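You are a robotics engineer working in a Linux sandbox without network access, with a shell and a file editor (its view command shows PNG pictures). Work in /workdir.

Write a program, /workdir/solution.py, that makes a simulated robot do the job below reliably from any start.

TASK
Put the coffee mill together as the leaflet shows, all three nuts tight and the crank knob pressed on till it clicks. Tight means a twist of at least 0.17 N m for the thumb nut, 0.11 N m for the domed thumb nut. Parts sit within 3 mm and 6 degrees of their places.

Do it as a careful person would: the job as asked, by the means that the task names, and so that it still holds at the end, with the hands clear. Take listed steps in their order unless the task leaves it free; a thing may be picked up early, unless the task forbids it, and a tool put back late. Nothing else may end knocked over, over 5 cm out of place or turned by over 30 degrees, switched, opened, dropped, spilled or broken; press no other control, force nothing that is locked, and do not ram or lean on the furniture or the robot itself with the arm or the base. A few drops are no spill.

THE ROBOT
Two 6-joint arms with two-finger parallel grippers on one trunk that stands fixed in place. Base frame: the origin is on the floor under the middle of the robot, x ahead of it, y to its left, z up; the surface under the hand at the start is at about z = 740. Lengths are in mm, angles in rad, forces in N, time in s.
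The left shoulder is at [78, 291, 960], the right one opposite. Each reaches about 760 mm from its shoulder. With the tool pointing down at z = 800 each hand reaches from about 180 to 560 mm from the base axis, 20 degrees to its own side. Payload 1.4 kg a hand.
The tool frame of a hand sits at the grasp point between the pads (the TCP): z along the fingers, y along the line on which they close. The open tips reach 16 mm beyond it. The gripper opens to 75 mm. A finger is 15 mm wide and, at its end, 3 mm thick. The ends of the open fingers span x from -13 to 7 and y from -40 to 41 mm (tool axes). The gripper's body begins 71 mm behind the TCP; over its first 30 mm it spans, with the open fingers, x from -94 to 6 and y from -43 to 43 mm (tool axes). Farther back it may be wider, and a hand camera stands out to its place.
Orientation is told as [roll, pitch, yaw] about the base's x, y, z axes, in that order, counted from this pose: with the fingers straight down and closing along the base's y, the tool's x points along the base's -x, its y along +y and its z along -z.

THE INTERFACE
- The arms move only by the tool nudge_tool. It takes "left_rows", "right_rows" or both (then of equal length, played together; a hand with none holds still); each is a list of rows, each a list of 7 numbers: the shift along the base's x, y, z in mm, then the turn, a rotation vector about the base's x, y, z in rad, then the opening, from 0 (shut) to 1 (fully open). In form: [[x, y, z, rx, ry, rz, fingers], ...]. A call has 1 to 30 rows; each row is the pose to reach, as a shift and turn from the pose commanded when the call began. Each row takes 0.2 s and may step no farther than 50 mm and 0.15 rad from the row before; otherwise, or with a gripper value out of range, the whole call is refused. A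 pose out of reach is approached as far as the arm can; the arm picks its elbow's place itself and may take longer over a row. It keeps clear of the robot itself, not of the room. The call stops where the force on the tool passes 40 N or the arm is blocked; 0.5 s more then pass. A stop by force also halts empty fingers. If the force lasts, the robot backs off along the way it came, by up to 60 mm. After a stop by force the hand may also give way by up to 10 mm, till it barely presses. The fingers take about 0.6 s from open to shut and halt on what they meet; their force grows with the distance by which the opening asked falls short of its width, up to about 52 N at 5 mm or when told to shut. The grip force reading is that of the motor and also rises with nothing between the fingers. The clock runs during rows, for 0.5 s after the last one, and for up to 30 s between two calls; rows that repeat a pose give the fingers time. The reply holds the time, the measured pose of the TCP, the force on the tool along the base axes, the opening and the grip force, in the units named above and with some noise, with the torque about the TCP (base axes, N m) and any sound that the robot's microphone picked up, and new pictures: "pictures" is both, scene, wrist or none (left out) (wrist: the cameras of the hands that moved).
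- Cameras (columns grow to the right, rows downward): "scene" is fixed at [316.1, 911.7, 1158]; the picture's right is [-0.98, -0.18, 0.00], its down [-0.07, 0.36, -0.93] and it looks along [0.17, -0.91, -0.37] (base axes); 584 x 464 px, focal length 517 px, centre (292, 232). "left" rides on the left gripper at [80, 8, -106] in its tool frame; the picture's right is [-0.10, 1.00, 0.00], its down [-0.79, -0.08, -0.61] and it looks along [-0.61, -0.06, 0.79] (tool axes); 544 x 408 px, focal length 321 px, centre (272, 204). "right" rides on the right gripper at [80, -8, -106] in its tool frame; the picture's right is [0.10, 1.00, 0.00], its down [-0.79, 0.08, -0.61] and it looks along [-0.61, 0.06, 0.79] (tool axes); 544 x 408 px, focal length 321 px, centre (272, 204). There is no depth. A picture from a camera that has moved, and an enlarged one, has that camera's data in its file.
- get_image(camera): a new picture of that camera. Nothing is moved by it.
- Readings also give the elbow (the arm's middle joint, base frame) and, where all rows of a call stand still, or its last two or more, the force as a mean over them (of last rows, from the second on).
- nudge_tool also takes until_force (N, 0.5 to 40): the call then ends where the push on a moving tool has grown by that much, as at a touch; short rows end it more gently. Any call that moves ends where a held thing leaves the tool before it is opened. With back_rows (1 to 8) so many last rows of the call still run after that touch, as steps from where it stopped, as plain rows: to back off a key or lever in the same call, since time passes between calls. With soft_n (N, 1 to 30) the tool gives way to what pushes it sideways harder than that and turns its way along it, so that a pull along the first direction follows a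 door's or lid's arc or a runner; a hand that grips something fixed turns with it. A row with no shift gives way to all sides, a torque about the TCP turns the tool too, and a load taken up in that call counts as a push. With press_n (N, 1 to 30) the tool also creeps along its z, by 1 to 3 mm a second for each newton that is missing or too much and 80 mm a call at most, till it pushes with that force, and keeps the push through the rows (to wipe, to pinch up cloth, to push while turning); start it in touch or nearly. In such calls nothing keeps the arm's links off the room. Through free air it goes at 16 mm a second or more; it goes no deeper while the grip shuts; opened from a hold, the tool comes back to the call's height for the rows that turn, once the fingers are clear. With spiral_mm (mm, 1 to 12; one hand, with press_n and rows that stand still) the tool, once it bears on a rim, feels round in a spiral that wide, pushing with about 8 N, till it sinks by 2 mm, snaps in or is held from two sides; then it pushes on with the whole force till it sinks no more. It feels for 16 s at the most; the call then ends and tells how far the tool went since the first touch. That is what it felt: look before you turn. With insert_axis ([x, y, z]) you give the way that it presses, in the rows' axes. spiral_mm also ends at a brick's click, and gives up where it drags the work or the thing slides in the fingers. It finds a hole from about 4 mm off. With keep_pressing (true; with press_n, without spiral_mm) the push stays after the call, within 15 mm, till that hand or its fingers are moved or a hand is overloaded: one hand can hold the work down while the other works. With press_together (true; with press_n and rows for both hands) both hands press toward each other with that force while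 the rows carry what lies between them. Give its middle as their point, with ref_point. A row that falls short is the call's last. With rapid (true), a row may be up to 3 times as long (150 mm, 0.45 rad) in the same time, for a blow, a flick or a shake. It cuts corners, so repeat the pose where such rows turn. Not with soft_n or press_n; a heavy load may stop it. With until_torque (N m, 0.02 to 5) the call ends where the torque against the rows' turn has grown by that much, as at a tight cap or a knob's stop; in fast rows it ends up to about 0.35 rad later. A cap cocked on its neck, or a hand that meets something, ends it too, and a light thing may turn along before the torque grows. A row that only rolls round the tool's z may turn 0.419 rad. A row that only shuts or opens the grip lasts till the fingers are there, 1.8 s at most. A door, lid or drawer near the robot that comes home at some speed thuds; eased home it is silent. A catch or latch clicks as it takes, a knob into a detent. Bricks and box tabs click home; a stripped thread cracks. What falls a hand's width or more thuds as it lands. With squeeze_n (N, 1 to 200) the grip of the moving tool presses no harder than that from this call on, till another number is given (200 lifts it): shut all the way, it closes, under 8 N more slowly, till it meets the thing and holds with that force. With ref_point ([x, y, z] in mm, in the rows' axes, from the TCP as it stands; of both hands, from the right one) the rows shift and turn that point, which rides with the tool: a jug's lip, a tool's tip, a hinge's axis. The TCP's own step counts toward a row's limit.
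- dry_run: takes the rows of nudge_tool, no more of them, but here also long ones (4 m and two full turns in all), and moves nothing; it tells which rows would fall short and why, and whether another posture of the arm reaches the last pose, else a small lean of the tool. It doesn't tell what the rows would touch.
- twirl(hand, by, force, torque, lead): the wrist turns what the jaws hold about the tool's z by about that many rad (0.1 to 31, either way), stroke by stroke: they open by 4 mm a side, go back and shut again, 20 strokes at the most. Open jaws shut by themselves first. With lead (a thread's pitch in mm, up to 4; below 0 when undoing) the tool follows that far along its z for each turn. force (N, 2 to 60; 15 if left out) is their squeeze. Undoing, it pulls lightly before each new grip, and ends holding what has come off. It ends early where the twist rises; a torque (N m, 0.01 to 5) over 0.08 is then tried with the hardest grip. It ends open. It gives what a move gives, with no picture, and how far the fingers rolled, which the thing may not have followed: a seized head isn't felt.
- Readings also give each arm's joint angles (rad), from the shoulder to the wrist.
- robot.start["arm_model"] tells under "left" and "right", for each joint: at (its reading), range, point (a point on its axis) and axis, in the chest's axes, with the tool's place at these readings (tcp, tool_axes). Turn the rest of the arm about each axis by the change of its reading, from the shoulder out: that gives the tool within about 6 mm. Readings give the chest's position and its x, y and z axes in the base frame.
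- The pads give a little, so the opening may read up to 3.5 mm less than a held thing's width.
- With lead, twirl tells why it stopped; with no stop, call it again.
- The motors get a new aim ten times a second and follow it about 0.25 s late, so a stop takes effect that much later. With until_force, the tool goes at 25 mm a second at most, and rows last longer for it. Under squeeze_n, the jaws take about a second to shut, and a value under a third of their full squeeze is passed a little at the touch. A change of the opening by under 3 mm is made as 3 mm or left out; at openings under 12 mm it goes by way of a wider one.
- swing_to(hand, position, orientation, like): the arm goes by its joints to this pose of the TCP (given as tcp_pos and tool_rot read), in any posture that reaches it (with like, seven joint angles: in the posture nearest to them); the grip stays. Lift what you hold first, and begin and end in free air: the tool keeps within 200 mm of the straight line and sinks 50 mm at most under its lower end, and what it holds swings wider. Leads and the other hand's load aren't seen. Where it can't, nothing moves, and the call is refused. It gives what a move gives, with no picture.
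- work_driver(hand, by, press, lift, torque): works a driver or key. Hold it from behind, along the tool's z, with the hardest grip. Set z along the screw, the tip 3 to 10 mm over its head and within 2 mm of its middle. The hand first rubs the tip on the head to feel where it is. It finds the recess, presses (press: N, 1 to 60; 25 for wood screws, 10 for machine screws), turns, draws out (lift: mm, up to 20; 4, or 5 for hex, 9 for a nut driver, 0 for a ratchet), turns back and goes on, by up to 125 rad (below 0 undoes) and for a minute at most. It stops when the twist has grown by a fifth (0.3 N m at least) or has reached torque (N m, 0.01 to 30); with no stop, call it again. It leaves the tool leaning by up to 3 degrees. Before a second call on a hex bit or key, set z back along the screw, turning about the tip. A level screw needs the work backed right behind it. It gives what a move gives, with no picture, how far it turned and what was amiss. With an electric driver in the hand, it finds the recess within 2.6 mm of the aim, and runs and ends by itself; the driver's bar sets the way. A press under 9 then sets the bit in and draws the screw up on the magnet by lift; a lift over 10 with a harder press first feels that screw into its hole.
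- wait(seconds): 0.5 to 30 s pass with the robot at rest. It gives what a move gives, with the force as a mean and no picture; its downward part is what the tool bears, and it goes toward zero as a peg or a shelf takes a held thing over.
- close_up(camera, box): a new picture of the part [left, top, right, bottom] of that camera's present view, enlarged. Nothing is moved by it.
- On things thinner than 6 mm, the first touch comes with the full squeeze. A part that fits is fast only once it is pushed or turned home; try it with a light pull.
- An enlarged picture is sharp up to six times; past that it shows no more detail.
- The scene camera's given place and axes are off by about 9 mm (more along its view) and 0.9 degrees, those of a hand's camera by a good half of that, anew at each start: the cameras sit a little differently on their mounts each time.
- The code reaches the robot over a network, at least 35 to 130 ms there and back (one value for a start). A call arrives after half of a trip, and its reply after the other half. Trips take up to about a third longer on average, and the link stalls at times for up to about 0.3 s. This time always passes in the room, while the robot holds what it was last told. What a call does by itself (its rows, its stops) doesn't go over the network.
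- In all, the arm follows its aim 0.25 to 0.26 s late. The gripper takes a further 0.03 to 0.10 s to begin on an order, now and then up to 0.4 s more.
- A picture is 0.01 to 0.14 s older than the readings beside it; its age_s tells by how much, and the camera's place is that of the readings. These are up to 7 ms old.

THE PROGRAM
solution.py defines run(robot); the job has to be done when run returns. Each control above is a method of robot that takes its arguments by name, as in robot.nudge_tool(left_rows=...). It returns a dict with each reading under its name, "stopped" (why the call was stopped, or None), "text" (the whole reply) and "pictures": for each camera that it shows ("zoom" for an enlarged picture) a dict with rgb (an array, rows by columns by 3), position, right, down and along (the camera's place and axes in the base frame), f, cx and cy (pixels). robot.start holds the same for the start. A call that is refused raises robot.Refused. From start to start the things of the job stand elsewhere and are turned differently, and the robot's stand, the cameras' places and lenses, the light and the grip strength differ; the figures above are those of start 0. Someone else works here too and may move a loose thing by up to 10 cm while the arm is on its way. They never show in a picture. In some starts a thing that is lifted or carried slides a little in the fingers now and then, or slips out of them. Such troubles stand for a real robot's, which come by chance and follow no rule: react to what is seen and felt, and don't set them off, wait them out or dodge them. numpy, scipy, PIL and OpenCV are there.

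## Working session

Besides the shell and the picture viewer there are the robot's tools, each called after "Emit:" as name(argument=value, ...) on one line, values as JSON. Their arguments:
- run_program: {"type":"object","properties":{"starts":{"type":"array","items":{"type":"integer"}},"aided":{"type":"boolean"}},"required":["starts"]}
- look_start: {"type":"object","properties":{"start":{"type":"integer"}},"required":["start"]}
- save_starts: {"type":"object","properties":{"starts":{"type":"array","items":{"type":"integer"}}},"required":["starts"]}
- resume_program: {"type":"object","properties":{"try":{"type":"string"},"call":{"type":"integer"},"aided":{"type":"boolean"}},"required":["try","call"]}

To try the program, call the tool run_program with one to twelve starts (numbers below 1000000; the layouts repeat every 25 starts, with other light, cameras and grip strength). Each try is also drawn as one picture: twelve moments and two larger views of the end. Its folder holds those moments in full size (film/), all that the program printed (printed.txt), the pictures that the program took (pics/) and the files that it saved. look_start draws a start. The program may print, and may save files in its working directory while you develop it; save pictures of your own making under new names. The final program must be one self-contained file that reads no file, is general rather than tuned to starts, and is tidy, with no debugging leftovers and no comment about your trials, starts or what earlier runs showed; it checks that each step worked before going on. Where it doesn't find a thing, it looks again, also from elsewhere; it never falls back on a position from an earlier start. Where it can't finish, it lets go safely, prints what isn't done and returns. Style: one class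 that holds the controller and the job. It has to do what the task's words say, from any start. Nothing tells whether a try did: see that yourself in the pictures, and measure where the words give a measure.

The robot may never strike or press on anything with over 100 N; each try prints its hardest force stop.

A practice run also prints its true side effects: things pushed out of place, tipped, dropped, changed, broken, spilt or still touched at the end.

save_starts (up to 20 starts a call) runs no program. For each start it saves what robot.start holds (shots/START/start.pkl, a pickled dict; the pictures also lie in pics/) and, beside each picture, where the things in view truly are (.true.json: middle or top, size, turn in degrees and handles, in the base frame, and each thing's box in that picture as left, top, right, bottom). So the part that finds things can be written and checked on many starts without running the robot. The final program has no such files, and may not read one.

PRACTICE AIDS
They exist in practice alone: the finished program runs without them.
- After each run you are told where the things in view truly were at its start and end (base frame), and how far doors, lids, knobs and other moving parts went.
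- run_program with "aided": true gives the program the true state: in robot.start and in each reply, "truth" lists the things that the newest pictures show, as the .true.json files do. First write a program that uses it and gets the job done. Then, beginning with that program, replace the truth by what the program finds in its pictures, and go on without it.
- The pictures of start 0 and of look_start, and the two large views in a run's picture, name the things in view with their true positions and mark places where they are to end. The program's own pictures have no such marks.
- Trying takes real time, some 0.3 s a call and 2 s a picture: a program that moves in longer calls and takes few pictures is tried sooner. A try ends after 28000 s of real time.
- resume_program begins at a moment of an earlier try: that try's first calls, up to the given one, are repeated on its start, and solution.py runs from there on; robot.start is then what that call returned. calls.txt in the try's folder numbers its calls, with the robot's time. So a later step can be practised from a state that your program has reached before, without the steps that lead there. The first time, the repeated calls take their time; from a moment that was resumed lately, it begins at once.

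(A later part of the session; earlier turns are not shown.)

```bash
cd /workdir && ls && wc -l src/*.py exp/*.py tools/*
```

```text
exp
old
pics
runs
shots
solution.py
src
start0
tools
viz
    234 src/a_geom.py
    125 src/b_arm.py
    215 src/c_vis.py
    199 src/d_core.py
     44 src/dev.py
    105 src/e_plan.py
     20 exp/e1.py
     17 exp/e2.py
     19 exp/e3.py
     18 exp/e4.py
     25 exp/e5.py
     31 exp/jc.py
     35 exp/p1.py
     21 exp/p10.py
     26 exp/p11.py
     21 exp/p12.py
      6 exp/p13.py
      8 exp/p14.py
      9 exp/p15.py
     16 exp/p16.py
     30 exp/p17.py
     25 exp/p18.py
     41 exp/p19.py
     15 exp/p2.py
     45 exp/p20.py
     10 exp/p3.py
     12 exp/p4.py
     15 exp/p5.py
     12 exp/p6.py
     13 exp/p7.py
     10 exp/p8.py
     23 exp/p9.py
    123 exp/ph.py
     74 exp/slide.py
      0 tools/__pycache__
      3 tools/b.sh
     38 tools/cover.py
     37 tools/devbase.py
     51 tools/kin.py
      2 tools/mk.sh
     16 tools/mont.py
     18 tools/off.py
     14 tools/plot.py
     15 tools/tab.py
    148 tools/vis.py
   1984 totalwc: tools/__pycache__: Is a directory
```

```bash
cd /workdir && cat src/a_geom.py src/b_arm.py
```

```text
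"""Put the coffee mill together.

The parts are found by fitting their outlines to the hand cameras' pictures, and the same
pictures calibrate the arms.  Lengths are in mm, angles in rad, poses are 4 x 4 matrices.
"""
import functools
import itertools
import math
from types import SimpleNamespace as Record

import cv2
import numpy as np
from scipy.spatial import ConvexHull, cKDTree
from scipy.spatial.transform import Rotation

TABLE = 740.0
DEG = math.pi / 180


# ---------------------------------------------------------------- poses

def shift(x=0.0, y=0.0, z=0.0):
    pose = np.eye(4)
    pose[:3, 3] = x, y, z
    return pose


def turn(axis, angle):
    """A turn about the x, y or z axis (0, 1 or 2)."""
    i, j = (axis + 1) % 3, (axis + 2) % 3
    pose = np.eye(4)
    pose[i, i] = pose[j, j] = math.cos(angle)
    pose[j, i] = math.sin(angle)
    pose[i, j] = -pose[j, i]
    return pose


def placed(position, rotation):
    pose = shift(*position)
    pose[:3, :3] = rotation
    return pose


def standing(x, y, z, yaw=0.0):
    return shift(x, y, z) @ turn(2, yaw)


def inverse(pose):
    return placed(-pose[:3, :3].T @ pose[:3, 3], pose[:3, :3].T)


def carry(pose, points):
    return np.asarray(points, float) @ pose[:3, :3].T + pose[:3, 3]


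def displaced(pose, twist):
    """The pose after a shift and a turn about its own origin, both in the outer axes."""
    rotation = cv2.Rodrigues(np.array(twist[3:], float))[0]
    return placed(pose[:3, 3] + twist[:3], rotation @ pose[:3, :3])


def twist_between(start, end):
    rotation = Rotation.from_matrix(end[:3, :3] @ start[:3, :3].T).as_rotvec()
    return np.r_[end[:3, 3] - start[:3, 3], rotation]


def raised(pose, height):
    return shift(z=height) @ pose


def yaw_of(pose):
    return math.atan2(pose[1, 0] - pose[0, 1], pose[0, 0] + pose[1, 1])


def lean_of(pose):
    return math.acos(np.clip(pose[2, 2], -1, 1))


def upright(pose):
    return standing(*pose[:3, 3], yaw_of(pose))


def wrapped(angle, period=2 * math.pi):
    return (angle + period / 2) % period - period / 2


def length(vector):
    return float(np.linalg.norm(vector))


def both_axes(rotation):
    """Turns twists, where the rotation turns vectors."""
    return np.kron(np.eye(2), rotation)


def pointing(yaw=0.0, pitch=0.0, roll=0.0):
    """A hand's orientation: fingers down at zero, swung away from the camera by pitch."""
    return turn(2, yaw) @ turn(1, -pitch) @ turn(0, roll) @ turn(1, math.pi)


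# ---------------------------------------------------------------- solids

def box(x0, x1, y0, y1, z0, z1):
    return Record(round=False, low=np.array([x0, y0, z0], float), high=np.array([x1, y1, z1], float))


def lathe(profile, frame=np.eye(4), rims=None):
    """A solid of revolution from (radius, z) pairs; rims names those that are sharp edges."""
    r, z = np.array(profile, float).T
    return Record(round=True, r=r, z=z, frame=frame, rims=range(len(r)) if rims is None else rims)


def disc(radius, z0, z1, x=0.0, y=0.0):
    return lathe([(radius, z0), (radius, z1)], shift(x, y))


def inside(solid, points, margin):
    if not solid.round:
        return ((points > solid.low - margin) & (points < solid.high + margin)).all(-1)
    local = carry(inverse(solid.frame), points)
    z = local[..., 2]
    near = np.hypot(local[..., 0], local[..., 1]) < np.interp(z, solid.z, solid.r) + margin
    return near & (z > solid.z[0] - margin) & (z < solid.z[-1] + margin)


def filled(shape, points, margin=-0.15):
    result = np.zeros(points.shape[:-1], bool)
    for solid in shape.solids:
        result |= inside(solid, points, margin)
    for hole in shape.holes:
        result &= ~inside(hole, points, -margin)
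    return result


def segment(a, b, step):
    """Points along a straight edge, and its direction at each."""
    size = length(b - a)
    count = round(size / step)
    share = (np.arange(count) + 0.5) / max(count, 1)
    return a + (b - a) * share[:, None], np.tile((b - a) / max(size, 1e-9), (count, 1))


def circle(radius, z, step):
    angle = np.linspace(0, 2 * math.pi, max(12, int(2 * math.pi * radius / step)), endpoint=False)
    cos, sin = np.cos(angle), np.sin(angle)
    return np.c_[radius * cos, radius * sin, np.full(len(angle), z)], np.c_[-sin, cos, 0 * cos]


def solid_edges(solid, eye, step):
    """The sharp edges of a solid and, if an eye is given, its contours as seen from there."""
    if not solid.round:
        corners = [np.array(c) for c in itertools.product(*zip(solid.low, solid.high))]
        return [segment(a, b, step) for a, b in itertools.combinations(corners, 2) if (a != b).sum() == 1]
    r, z = solid.r, solid.z
    found = [circle(r[i], z[i], step) for i in solid.rims]
    if eye is not None:
        eye = carry(inverse(solid.frame), eye)
        for i in np.flatnonzero(np.diff(z) > 0.5):
            cos = (r[i] + (r[i + 1] - r[i]) / (z[i + 1] - z[i]) * (eye[2] - z[i])) / (length(eye[:2]) + 1e-6)
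            for side in (-1, 1) if abs(cos) < 1 else ():
                angle = math.atan2(eye[1], eye[0]) + side * math.acos(cos)
                out = np.array([math.cos(angle), math.sin(angle)])
                found.append(segment(np.r_[out * r[i], z[i]], np.r_[out * r[i + 1], z[i + 1]], step))
    return [(carry(solid.frame, p), d @ solid.frame[:3, :3].T) for p, d in found]


def shape_edges(shape, eye, step):
    found = [e for s in shape.solids for e in solid_edges(s, eye, step)]
    found += [e for s in shape.holes for e in solid_edges(s, None, step)]
    return np.concatenate([e[0] for e in found]), np.concatenate([e[1] for e in found])


def solid_skin(solid, step):
    """Points all over the surface of a solid."""
    def spread(a, b):
        return np.linspace(a, b, 2 + int(np.linalg.norm(np.subtract(b, a)) / step))
    if not solid.round:
        grid = np.stack(np.meshgrid(*map(spread, solid.low, solid.high)), -1).reshape(-1, 3)
        return grid[~inside(solid, grid, -0.01)]
    profile = np.c_[np.r_[0, solid.r, 0], np.r_[solid.z[0], solid.z, solid.z[-1]]]
    rings = [circle(r, z, step)[0] for a, b in zip(profile, profile[1:]) for r, z in spread(a, b)[1:]]
    return carry(solid.frame, np.concatenate(rings))


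def make_shape(solids, holes=(), step=4.0):
    shape = Record(solids=list(solids), holes=list(holes))
    skin = np.concatenate([solid_skin(s, step) for s in shape.solids + shape.holes])
    shape.skin = skin[filled(shape, skin, 0.05)]
    shape.low, shape.high = shape.skin.min(0), shape.skin.max(0)
    shape.middle = (shape.low + shape.high) / 2
    shape.reach = np.linalg.norm(shape.skin - shape.middle, axis=1).max() + 1
    shape.radius = np.linalg.norm(shape.skin[:, :2], axis=1).max()
    return shape


# ---------------------------------------------------------------- the mill's parts

STUDS = [(52.5, 52.5), (-52.5, -52.5)]
FRONTWARD = shift(z=23) @ turn(0, math.pi / 2)
CRANK_ARM = 84.5
SHAPES = {
    'case': make_shape(
        [box(-73, 73, -73, 73, 0.2, 8.8), box(-65, 65, -65, 65, 8.8, 89)]
        + [disc(2.9, 89, 107.5, *stud) for stud in STUDS],
        [box(-30.4, 30.4, -65, 32, 8.8, 51), disc(22.5, 77, 89), disc(5.7, 58, 77)], step=5),
    'drawer': make_shape(
        [box(-29, 29, -33, 62, 0.3, 39.5), box(-35, 35, -40, -33, 0.3, 46.3),
         lathe([(3.7, 40), (3.7, 53.5)], FRONTWARD), lathe([(8.5, 53.5), (8.5, 61.7)], FRONTWARD)],
        [box(-25, 25, -33, 58.5, 4, 39.5)]),
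    'ring': make_shape([disc(21.9, 0.3, 23.7)], [lathe([(14.4, 0.3), (14.4, 20.8), (17.5, 23.7)])]),
    'spindle': make_shape(
        [disc(4.9, 0.3, 17), lathe([(13.7, 17), (7.5, 37.3)]), disc(4.9, 37.3, 102.5),
         box(-3.4, 3.4, -3.4, 3.4, 102.5, 113.2), disc(3, 113.2, 129.6)], step=3),
    'hopper': make_shape(
        [box(-63, 63, -63, 63, 0.2, 3.5), lathe([(26, 3.5), (38.3, 31), (38.4, 40.2)], rims=[0, 2])],
        [lathe([(21.7, 0.2), (35.2, 31), (35.3, 40.2)], rims=[0, 2])]
        + [disc(3.6, 0.2, 3.5, *stud) for stud in STUDS]),
    'nut': make_shape([disc(7.9, 0.3, 12.4), disc(11, 12.4, 23.7)], [disc(3.2, 0.3, 23.7)], step=3),
    'lid': make_shape([disc(30, 0.3, 5.6), disc(39.5, 5.6, 9.2), disc(10.9, 9.2, 22)], [disc(5.5, 0.3, 22)]),
    'bush': make_shape([disc(9, 0.5, 9.5)], [disc(5.55, 0.5, 9.5)], step=3),
    'wheel': make_shape([disc(18, 0.5, 7.5)], [disc(5.55, 0.5, 7.5)]),
    'crank': make_shape(
        [disc(10.8, 0.3, 10), box(8, 79, -5.5, 5.5, 0.3, 6), disc(8.9, 0.3, 6.3, CRANK_ARM),
         disc(3.9, 6.3, 20.8, CRANK_ARM)], [box(-3.8, 3.8, -3.8, 3.8, 0.3, 10)], step=3),
    'washer': make_shape([disc(10, 0.5, 2.5)], [disc(3.55, 0.5, 2.5)], step=3),
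    'dome': make_shape(
        [disc(12, 0.3, 14.4), lathe([(9.4, 14.4), (8.2, 18.5), (5, 22), (0.1, 23)], rims=[0])], step=3),
    'knob': make_shape(
        [lathe([(9.1, 0.3), (8.5, 7), (13.7, 14), (15.3, 20), (14.6, 26), (10.9, 31), (7.6, 33.2)],
               rims=[0, 6])], step=3),
    'block': make_shape([box(-25, 25, -76, 24, 0.3, 25), box(-3.5, 3.5, -67, -37, 25, 33)]),
}


# ---------------------------------------------------------------- the arms

AXES = [2, 1, 1, 1, 0, 2]
LINKS = [shift(20, 0, 0), shift(0, 0, 264), shift(245, 0, 60), shift(0, 0, -74), np.eye(4),
         shift(-44, 0, -166.3) @ turn(1, math.pi)]
LOWEST = np.array([-2.5, -1.536, -1.536, -3.107, -1.536, -2.06])
HIGHEST = np.array([2.5, 2.059, 1.483, -0.035, 1.536, 2.06])
# How far a joint's aim must lead it, forward and backward, before friction lets it follow.
LEAD_UP = np.array([6, 13, 12.5, 9, 9.3, 6.6]) * 1e-3
LEAD_DOWN = np.array([6.3, 21, 14, 10, 6.6, 6]) * 1e-3
# Backlash between a joint's reading and its link; gravity takes up most of it in the middle joints.
PLAY = np.array([4, 0, 1, 1, 3, 2]) * 1e-3
# An arm's calibration: shift and tilt of its foot, zero of each joint, place of the camera.
CALIBRATION_MEAN = np.r_[0, 0, 0, 0, -0.015, np.zeros(12)]
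CALIBRATION_SPREAD = np.r_[[6] * 3, [0.012] * 2, [0.03] * 6, [4.5] * 3, [0.005] * 3]


def joint_frames(foot, angles):
    """The frame of each joint, and last that of the tool."""
    frames = [foot]
    for axis, angle, link in zip(AXES, angles, LINKS):
        frames.append(frames[-1] @ turn(axis, angle) @ link)
    return frames


def joint_angles(foot, tool):
    """The angles that put the tool at this pose, and how far they stay inside their range."""
    wrist = inverse(foot) @ tool @ inverse(LINKS[5])
    x, y, z = wrist[:3, 3]
    swing = math.atan2(y, x)
    r = turn(2, -swing) @ wrist
    pitch = math.atan2(r[0, 2], r[2, 2])
    out, up = math.hypot(x, y) - 20 + 74 * math.sin(pitch), z + 74 * math.cos(pitch)
    upper, fore, span = 264, math.hypot(245, 60), math.hypot(out, up)
    cos = (span ** 2 - upper ** 2 - fore ** 2) / (2 * upper * fore)
    bend = math.acos(max(-1, min(1, cos)))
    shoulder = math.atan2(out, up) - math.atan2(fore * math.sin(bend), upper + fore * math.cos(bend))
    elbow = bend - math.atan2(245, 60)
    angles = np.array([swing, shoulder, elbow, pitch - shoulder - elbow,
                       -math.asin(max(-1, min(1, r[1, 2]))), math.atan2(r[1, 0], r[1, 1])])
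    room = min((angles - LOWEST).min(), (HIGHEST - angles).min(), (bend - 0.3) / 2)
    return angles, room


def joint_effects(frames, point):
    """The twist of a point on the hand for a turn of each joint, as columns."""
    axes = np.array([f[:3, axis] for f, axis in zip(frames, AXES)])
    pivots = np.array([f[:3, 3] for f in frames[:6]])
    return np.r_[np.cross(axes, point - pivots).T, axes.T]


def rigid_effects(pivot, axes, point):
    """The twist of a point for shifts along, and turns about, axes through a pivot, as columns."""
    return np.block([[axes, np.cross(axes.T, point - pivot).T], [np.zeros((3, 3)), axes]])


def joint_leads(angles, way):
    """How far each aim must lead its joint; the shoulder's friction grows with the arm's reach."""
    reach = joint_frames(np.eye(4), angles)[4][:2, 3]
    return np.where(way > 0, LEAD_UP, -LEAD_DOWN) * np.r_[1, np.clip(length(reach) / 325, 0.75, 1.5), np.ones(4)]


def true_foot(arm):
    return displaced(arm.foot, np.r_[arm.calibration[:5], 0])


def camera_mount(arm):
    return displaced(arm.mount, arm.calibration[11:])


def link_angles(arm, readings, push):
    return readings + arm.calibration[5:11] - PLAY * push


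def body_distance(points):
    """The least distance from the points to the robot's platform and the feet of its arms."""
    x, y, z = points[:, 0], np.abs(points[:, 1]), points[:, 2]
    platform = np.linalg.norm(np.maximum([x - 160, y - 430, z - 838], 0), axis=0)
    foot = np.linalg.norm(np.maximum([np.hypot(x - 60, y - 300) - 55, z - 973], 0), axis=0)
    return min(platform.min(), foot.min())


@functools.lru_cache(maxsize=None)
def hand_hulls(opening):
    """The hand as convex pieces in the tool frame: corner points and face planes of each."""
    def slab(x0, x1, y0, y1, z0, z1):
        return list(itertools.product((x0, x1), (y0, y1), (z0, z1)))
    # Sections of a finger: z, far edge, and thickness at the near and at the far edge.
    sections = [(15.5, -4.5, 2.3, 2.3), (-12.7, -28, 7.5, 5), (-36, -50, 17, 8), (-49, -94, 23, 12),
                (-57, -94, 23, 23)]
    pieces = []
    for side in (-1, 1):
        for pair in zip(sections, sections[1:]):
            pieces.append([(x, side * (opening / 2 + w), z) for z, far, near_w, far_w in pair
                           for x, w in ((8, 0), (8, near_w), (far, 0), (far, far_w))])
    pieces += [slab(-96, 8, -44, 44, -90, -57), slab(-94, -10, -35, 35, -200, -90),
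               slab(-10, 99, -24, 24, -126, -88)]
    return [Record(corners=np.array(p, float), planes=np.unique(ConvexHull(p).equations.round(5), axis=0))
            for p in pieces]


def hull_distance(hulls, points):
    """The least distance, or a little less, from the pieces to any of the points."""
    least = 60.0
    for hull in hulls:
        low, high = hull.corners.min(0) - least, hull.corners.max(0) + least
        near = points[((points > low - 1) & (points < high + 1)).all(1)]
        if len(near):
            least = min(least, max(0.0, (near @ hull.planes[:, :3].T + hull.planes[:, 3]).max(1).min()))
    return least


def behind_hulls(hulls, points, eye, margin):
    """Which of the points one of the pieces hides from the eye."""
    hidden = np.zeros(len(points), bool)
    for hull in hulls:
        at_point = points @ hull.planes[:, :3].T + hull.planes[:, 3] - margin
        rate = hull.planes[:, :3] @ eye + hull.planes[:, 3] - margin - at_point
        crossing = -at_point / np.where(np.abs(rate) < 1e-9, 1e-9, rate)
        enter = np.where(rate < 0, crossing, 0).max(1)
        leave = np.where(rate >= 0, crossing, 1).min(1)
        hidden |= np.maximum(enter, 0) < np.minimum(leave, 1)
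    return hidden
```

```bash
cd /workdir && cat src/c_vis.py
```

```text
# ---------------------------------------------------------------- pictures

MARCH = np.r_[0.6, 1.2, 2, np.arange(3, 230, 2.5)]
FINGER_WIRE = np.array([(7.7, 2, 15.3), (7.7, 7.4, -12.7), (7.9, 22.4, -49.2), (8, 0, 15),
                        (-5.5, 0, 13.3), (-45.6, 1.8, -33.4)])


def make_view(picture, camera, tool, opening):
    """A hand camera's picture, with the poses of the camera and of the hand that hides part of it."""
    rgb = np.asarray(picture['rgb'])
    image = cv2.GaussianBlur(np.sqrt(rgb.astype(np.float32) * 255 + 400), (0, 0), 0.7)
    return Record(rgb=rgb, image=image, f=picture['f'], centre=np.array([picture['cx'], picture['cy']]),
                  size=np.array(rgb.shape[1::-1]), camera=camera, tool=tool, opening=opening,
                  hulls=hand_hulls(round(opening))[:-1], field=None)


def project(view, points):
    local = carry(inverse(view.camera), points)
    return local[..., :2] / np.maximum(local[..., 2:], 1) * view.f + view.centre


def sight_lines(view, pixels):
    flat = (np.asarray(pixels, float) - view.centre) / view.f
    return np.concatenate([flat, np.ones(flat.shape[:-1] + (1,))], -1) @ view.camera[:3, :3].T


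def on_level(view, pixels, z):
    lines = sight_lines(view, pixels)
    return view.camera[:3, 3] + lines * ((z - view.camera[2, 3]) / np.minimum(lines[..., 2:], -1e-3))


def sample(image, pixels):
    pixels = np.atleast_2d(pixels - 0.5).astype(np.float32)
    return cv2.remap(image, pixels[..., 0], pixels[..., 1], cv2.INTER_LINEAR, borderMode=cv2.BORDER_REPLICATE)


def behind_shape(shape, pose, points, eye):
    back = inverse(pose)
    points = carry(back, points)
    lines = carry(back, eye) - points
    lines /= np.linalg.norm(lines, axis=1)[:, None]
    along = ((shape.middle - points) * lines).sum(1)
    miss = np.linalg.norm(points + lines * along[:, None] - shape.middle, axis=1)
    hidden = (miss < shape.reach) & (along > -shape.reach)
    if hidden.any():
        steps = np.maximum(along[hidden] - shape.reach, 0)[:, None] + MARCH[MARCH < 2 * shape.reach]
        hidden[hidden] = filled(shape, points[hidden, None] + lines[hidden, None] * steps[..., None]).any(1)
    return hidden


def in_sight(view, points, blockers):
    """Which points show in the picture, past the hand and the (shape, pose) pairs."""
    pixels = project(view, points)
    seen = ((pixels > 3) & (pixels < view.size - 3)).all(1)
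    eye, back = view.camera[:3, 3], inverse(view.tool)
    seen[seen] = ~behind_hulls(view.hulls, carry(back, points[seen]), carry(back, eye), 0.7)
    for shape, pose in blockers:
        seen[seen] = ~behind_shape(shape, pose, points[seen], eye)
    return seen


def edge_normals(view, points, directions):
    """Where edge points lie in the picture, the edges' normals there, and the pixels per mm along them."""
    pixels = project(view, points)
    along = (project(view, points + 0.05 * directions) - pixels) / 0.05
    stretch = np.linalg.norm(along, axis=1) + 1e-9
    return pixels, np.c_[-along[:, 1], along[:, 0]] / stretch[:, None], stretch


def alone(shape):
    return [(shape, np.eye(4))]


def outline(view, body, pose, others=(), spacing=4.0):
    """The edge points that should show of a body, a list of (shape, pose within the body) pairs."""
    eye = view.camera[:3, 3]
    parts = [(shape, pose @ place) for shape, place in body]
    scale = view.f / min(length(carry(place, shape.middle) - eye) for shape, place in parts)
    points, directions = [], []
    for shape, place in parts:
        local = shape_edges(shape, carry(inverse(place), eye), spacing / scale)
        points.append(carry(place, local[0]))
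        directions.append(local[1] @ place[:3, :3].T)
    points = np.concatenate(points)
    pixels, normals, stretch = edge_normals(view, points, np.concatenate(directions))
    seen = stretch > 0.2 * scale
    seen[seen] = in_sight(view, points[seen], [*parts, *others])
    return Record(points=points[seen], pixels=pixels[seen], normals=normals[seen], scale=scale)


def edges_across(view, pixels, normals, width):
    """The three strongest edges within `width` pixels along each normal: offsets and strengths."""
    steps = np.arange(-width - 2, width + 3)
    line = pixels[:, None] + normals[:, None] * steps[:, None]
    aside = np.c_[normals[:, 1], -normals[:, 0]][:, None]
    profile = sum(sample(view.image, line + k * aside) for k in (-1.5, 0, 1.5)) / 3
    slope = np.linalg.norm(profile[:, 2:] - profile[:, :-2], axis=2) / 2
    before, here, after = slope[:, :-2], slope[:, 1:-1], slope[:, 2:]
    strength = np.where((here > before) & (here >= after), here, 0)
    offset = steps[2:-2] + 0.5 * (before - after) / np.minimum(before - 2 * here + after, -1e-6) * (strength > 0)
    best = np.argsort(-strength, 1)[:, :3]
    return np.take_along_axis(offset, best, 1), np.take_along_axis(strength, best, 1)


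def pixel_effects(view, points, pixels, normals, origin):
    """How far each edge point moves along its normal for a twist about the origin."""
    depth = carry(inverse(view.camera), points)[:, 2:]
    slant = -((pixels - view.centre) / view.f * normals).sum(1)
    push = np.c_[normals, slant] * view.f / depth @ view.camera[:3, :3].T
    return np.c_[push, np.cross(points - origin, push)]


def match_edges(effects, offsets, strengths, stiffness, pull, width, blur):
    """The twist that best lays the edge points on edges, against a spring that holds the prior."""
    twist = np.zeros(effects.shape[1])
    rows = np.arange(len(effects))
    for spread in np.geomspace(max(width * 0.6, blur), max(width * 0.25, blur), 7):
        miss = offsets - (effects @ twist)[:, None]
        fitness = np.clip((strengths - 1) / 8, 0, 1) ** 0.7 / (1 + (miss / spread) ** 2) ** 2
        best = fitness.argmax(1)
        weight = fitness[rows, best] / (2 * blur) ** 2
        information = effects.T @ (effects * weight[:, None])
        twist = np.linalg.solve(information + stiffness, effects.T @ (weight * offsets[rows, best]) + pull)
    hits = (np.abs(offsets - (effects @ twist)[:, None]) < 1.6 * blur) & (strengths > 2)
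    return twist, information, hits.any(1)


def refine(view, body, pose, spread, others=(), widths=(3, 1.5, 0.8), prior=None):
    """Fit a body's pose to the picture, searching the given widths (mm) in turn.

    spread is the doubt, in the prior pose's own axes, of its three shifts and three turns.
    """
    prior = pose if prior is None else prior
    axes = both_axes(prior[:3, :3])
    stiffness = axes @ np.diag(np.array(spread, float) ** -2) @ axes.T
    for width in widths:
        edge = outline(view, body, pose, others)
        if len(edge.points) < 10:
            return Record(pose=pose, support=0.0, count=0, information=np.zeros((6, 6)))
        width, blur = max(2, round(width * edge.scale)), max(0.75, 0.22 * edge.scale)
        effects = pixel_effects(view, edge.points, edge.pixels, edge.normals, pose[:3, 3])
        twist, information, hits = match_edges(effects, *edges_across(view, edge.pixels, edge.normals, width),
                                               stiffness, stiffness @ twist_between(pose, prior), width, blur)
        pose = displaced(pose, twist)
    return Record(pose=pose, support=hits.mean(), count=len(hits), information=information)


def edge_field(image, blur):
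    """Edge direction at each pixel as a double angle, of length near one at any clear edge."""
    dx, dy = cv2.Sobel(image, cv2.CV_32F, 1, 0) / 8, cv2.Sobel(image, cv2.CV_32F, 0, 1) / 8
    cos, sin = (dx * dx - dy * dy).sum(2), (2 * dx * dy).sum(2)
    return cv2.GaussianBlur(np.dstack([cos, sin]) / (np.hypot(cos, sin) + 12)[..., None], (0, 0), blur)


def doubled(normals):
    return np.c_[normals[:, 0] ** 2 - normals[:, 1] ** 2, 2 * normals[:, 0] * normals[:, 1]]


def seek(view, body, pose, radius, others=()):
    """Slide a body across the line of sight, by up to `radius` mm, to where it best meets edges."""
    edge = outline(view, body, pose, others)
    if len(edge.points) < 10:
        return pose
    if view.field is None:
        view.field = edge_field(view.image, max(1.2, 0.4 * edge.scale))
    reach = int(radius * edge.scale) + 1
    field = np.pad(view.field, ((reach, reach), (reach, reach), (0, 0)))
    score = np.zeros((2 * reach + 1, 2 * reach + 1), np.float32)
    for (u, v), direction in zip(edge.pixels.astype(int), doubled(edge.normals).astype(np.float32)):
        score += field[v:v + 2 * reach + 1, u:u + 2 * reach + 1] @ direction
    step = np.array(cv2.minMaxLoc(score)[3]) - reach
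    depth = carry(inverse(view.camera), edge.points)[:, 2].mean()
    return shift(*view.camera[:3, :2] @ step * depth / view.f) @ pose


def finger_edges(opening, camera_y):
    """Points on the fingers' edges that the hand's own camera sees, with their directions."""
    found = []
    for side in (-1, 1):
        wire = FINGER_WIRE * (1, side, 1) + (0, side * opening / 2, 0)
        runs = [(0, 1), (1, 2)] + [(3, 4), (4, 5)] * int(side * camera_y < opening / 2 - 6)
        found += [segment(0.93 * wire[a] + 0.07 * wire[b], 0.13 * wire[a] + 0.87 * wire[b], 1.5) for a, b in runs]
    return np.concatenate([f[0] for f in found]), np.concatenate([f[1] for f in found])


def fit_mount(views, mount):
    """Where the camera sits on the hand, from pictures of its fingers at several openings."""
    wires = [finger_edges(view.opening, mount[1, 3]) for view in views]
    grid = np.stack(np.meshgrid(*[np.arange(-14, 14.1, 1.0)] * 3), -1).reshape(-1, 3)
    score = -(grid ** 2).sum(1) / 100
    for view, (points, directions) in zip(views, wires):
        view.camera = mount
        normals = edge_normals(view, points[::2], directions[::2])[1]
        seen = sample(edge_field(view.image, 1.2), project(view, points[::2] - grid[:, None]))
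        score += (seen * doubled(normals)).sum((1, 2))
    twist = np.r_[grid[score.argmax()], 0, 0, 0]
    stiffness = np.diag(CALIBRATION_SPREAD[11:] ** -2)
    for width in (4, 3, 2, 2):
        parts = []
        for view, (points, directions) in zip(views, wires):
            view.camera = displaced(mount, twist)
            pixels, normals, _ = edge_normals(view, points, directions)
            parts.append((-pixel_effects(view, points, pixels, normals, view.camera[:3, 3]),
                          *edges_across(view, pixels, normals, width)))
        step, information, hits = match_edges(*map(np.concatenate, zip(*parts)), stiffness, -stiffness @ twist,
                                              width, 0.75)
        twist = twist + step
    return Record(twist=twist, information=information, support=hits.mean())


def loosened(information, spread):
    """The information that is left of a fit when errors of this size come on top."""
    return np.linalg.solve(np.eye(6) + information @ np.diag(np.square(spread)), information)
```

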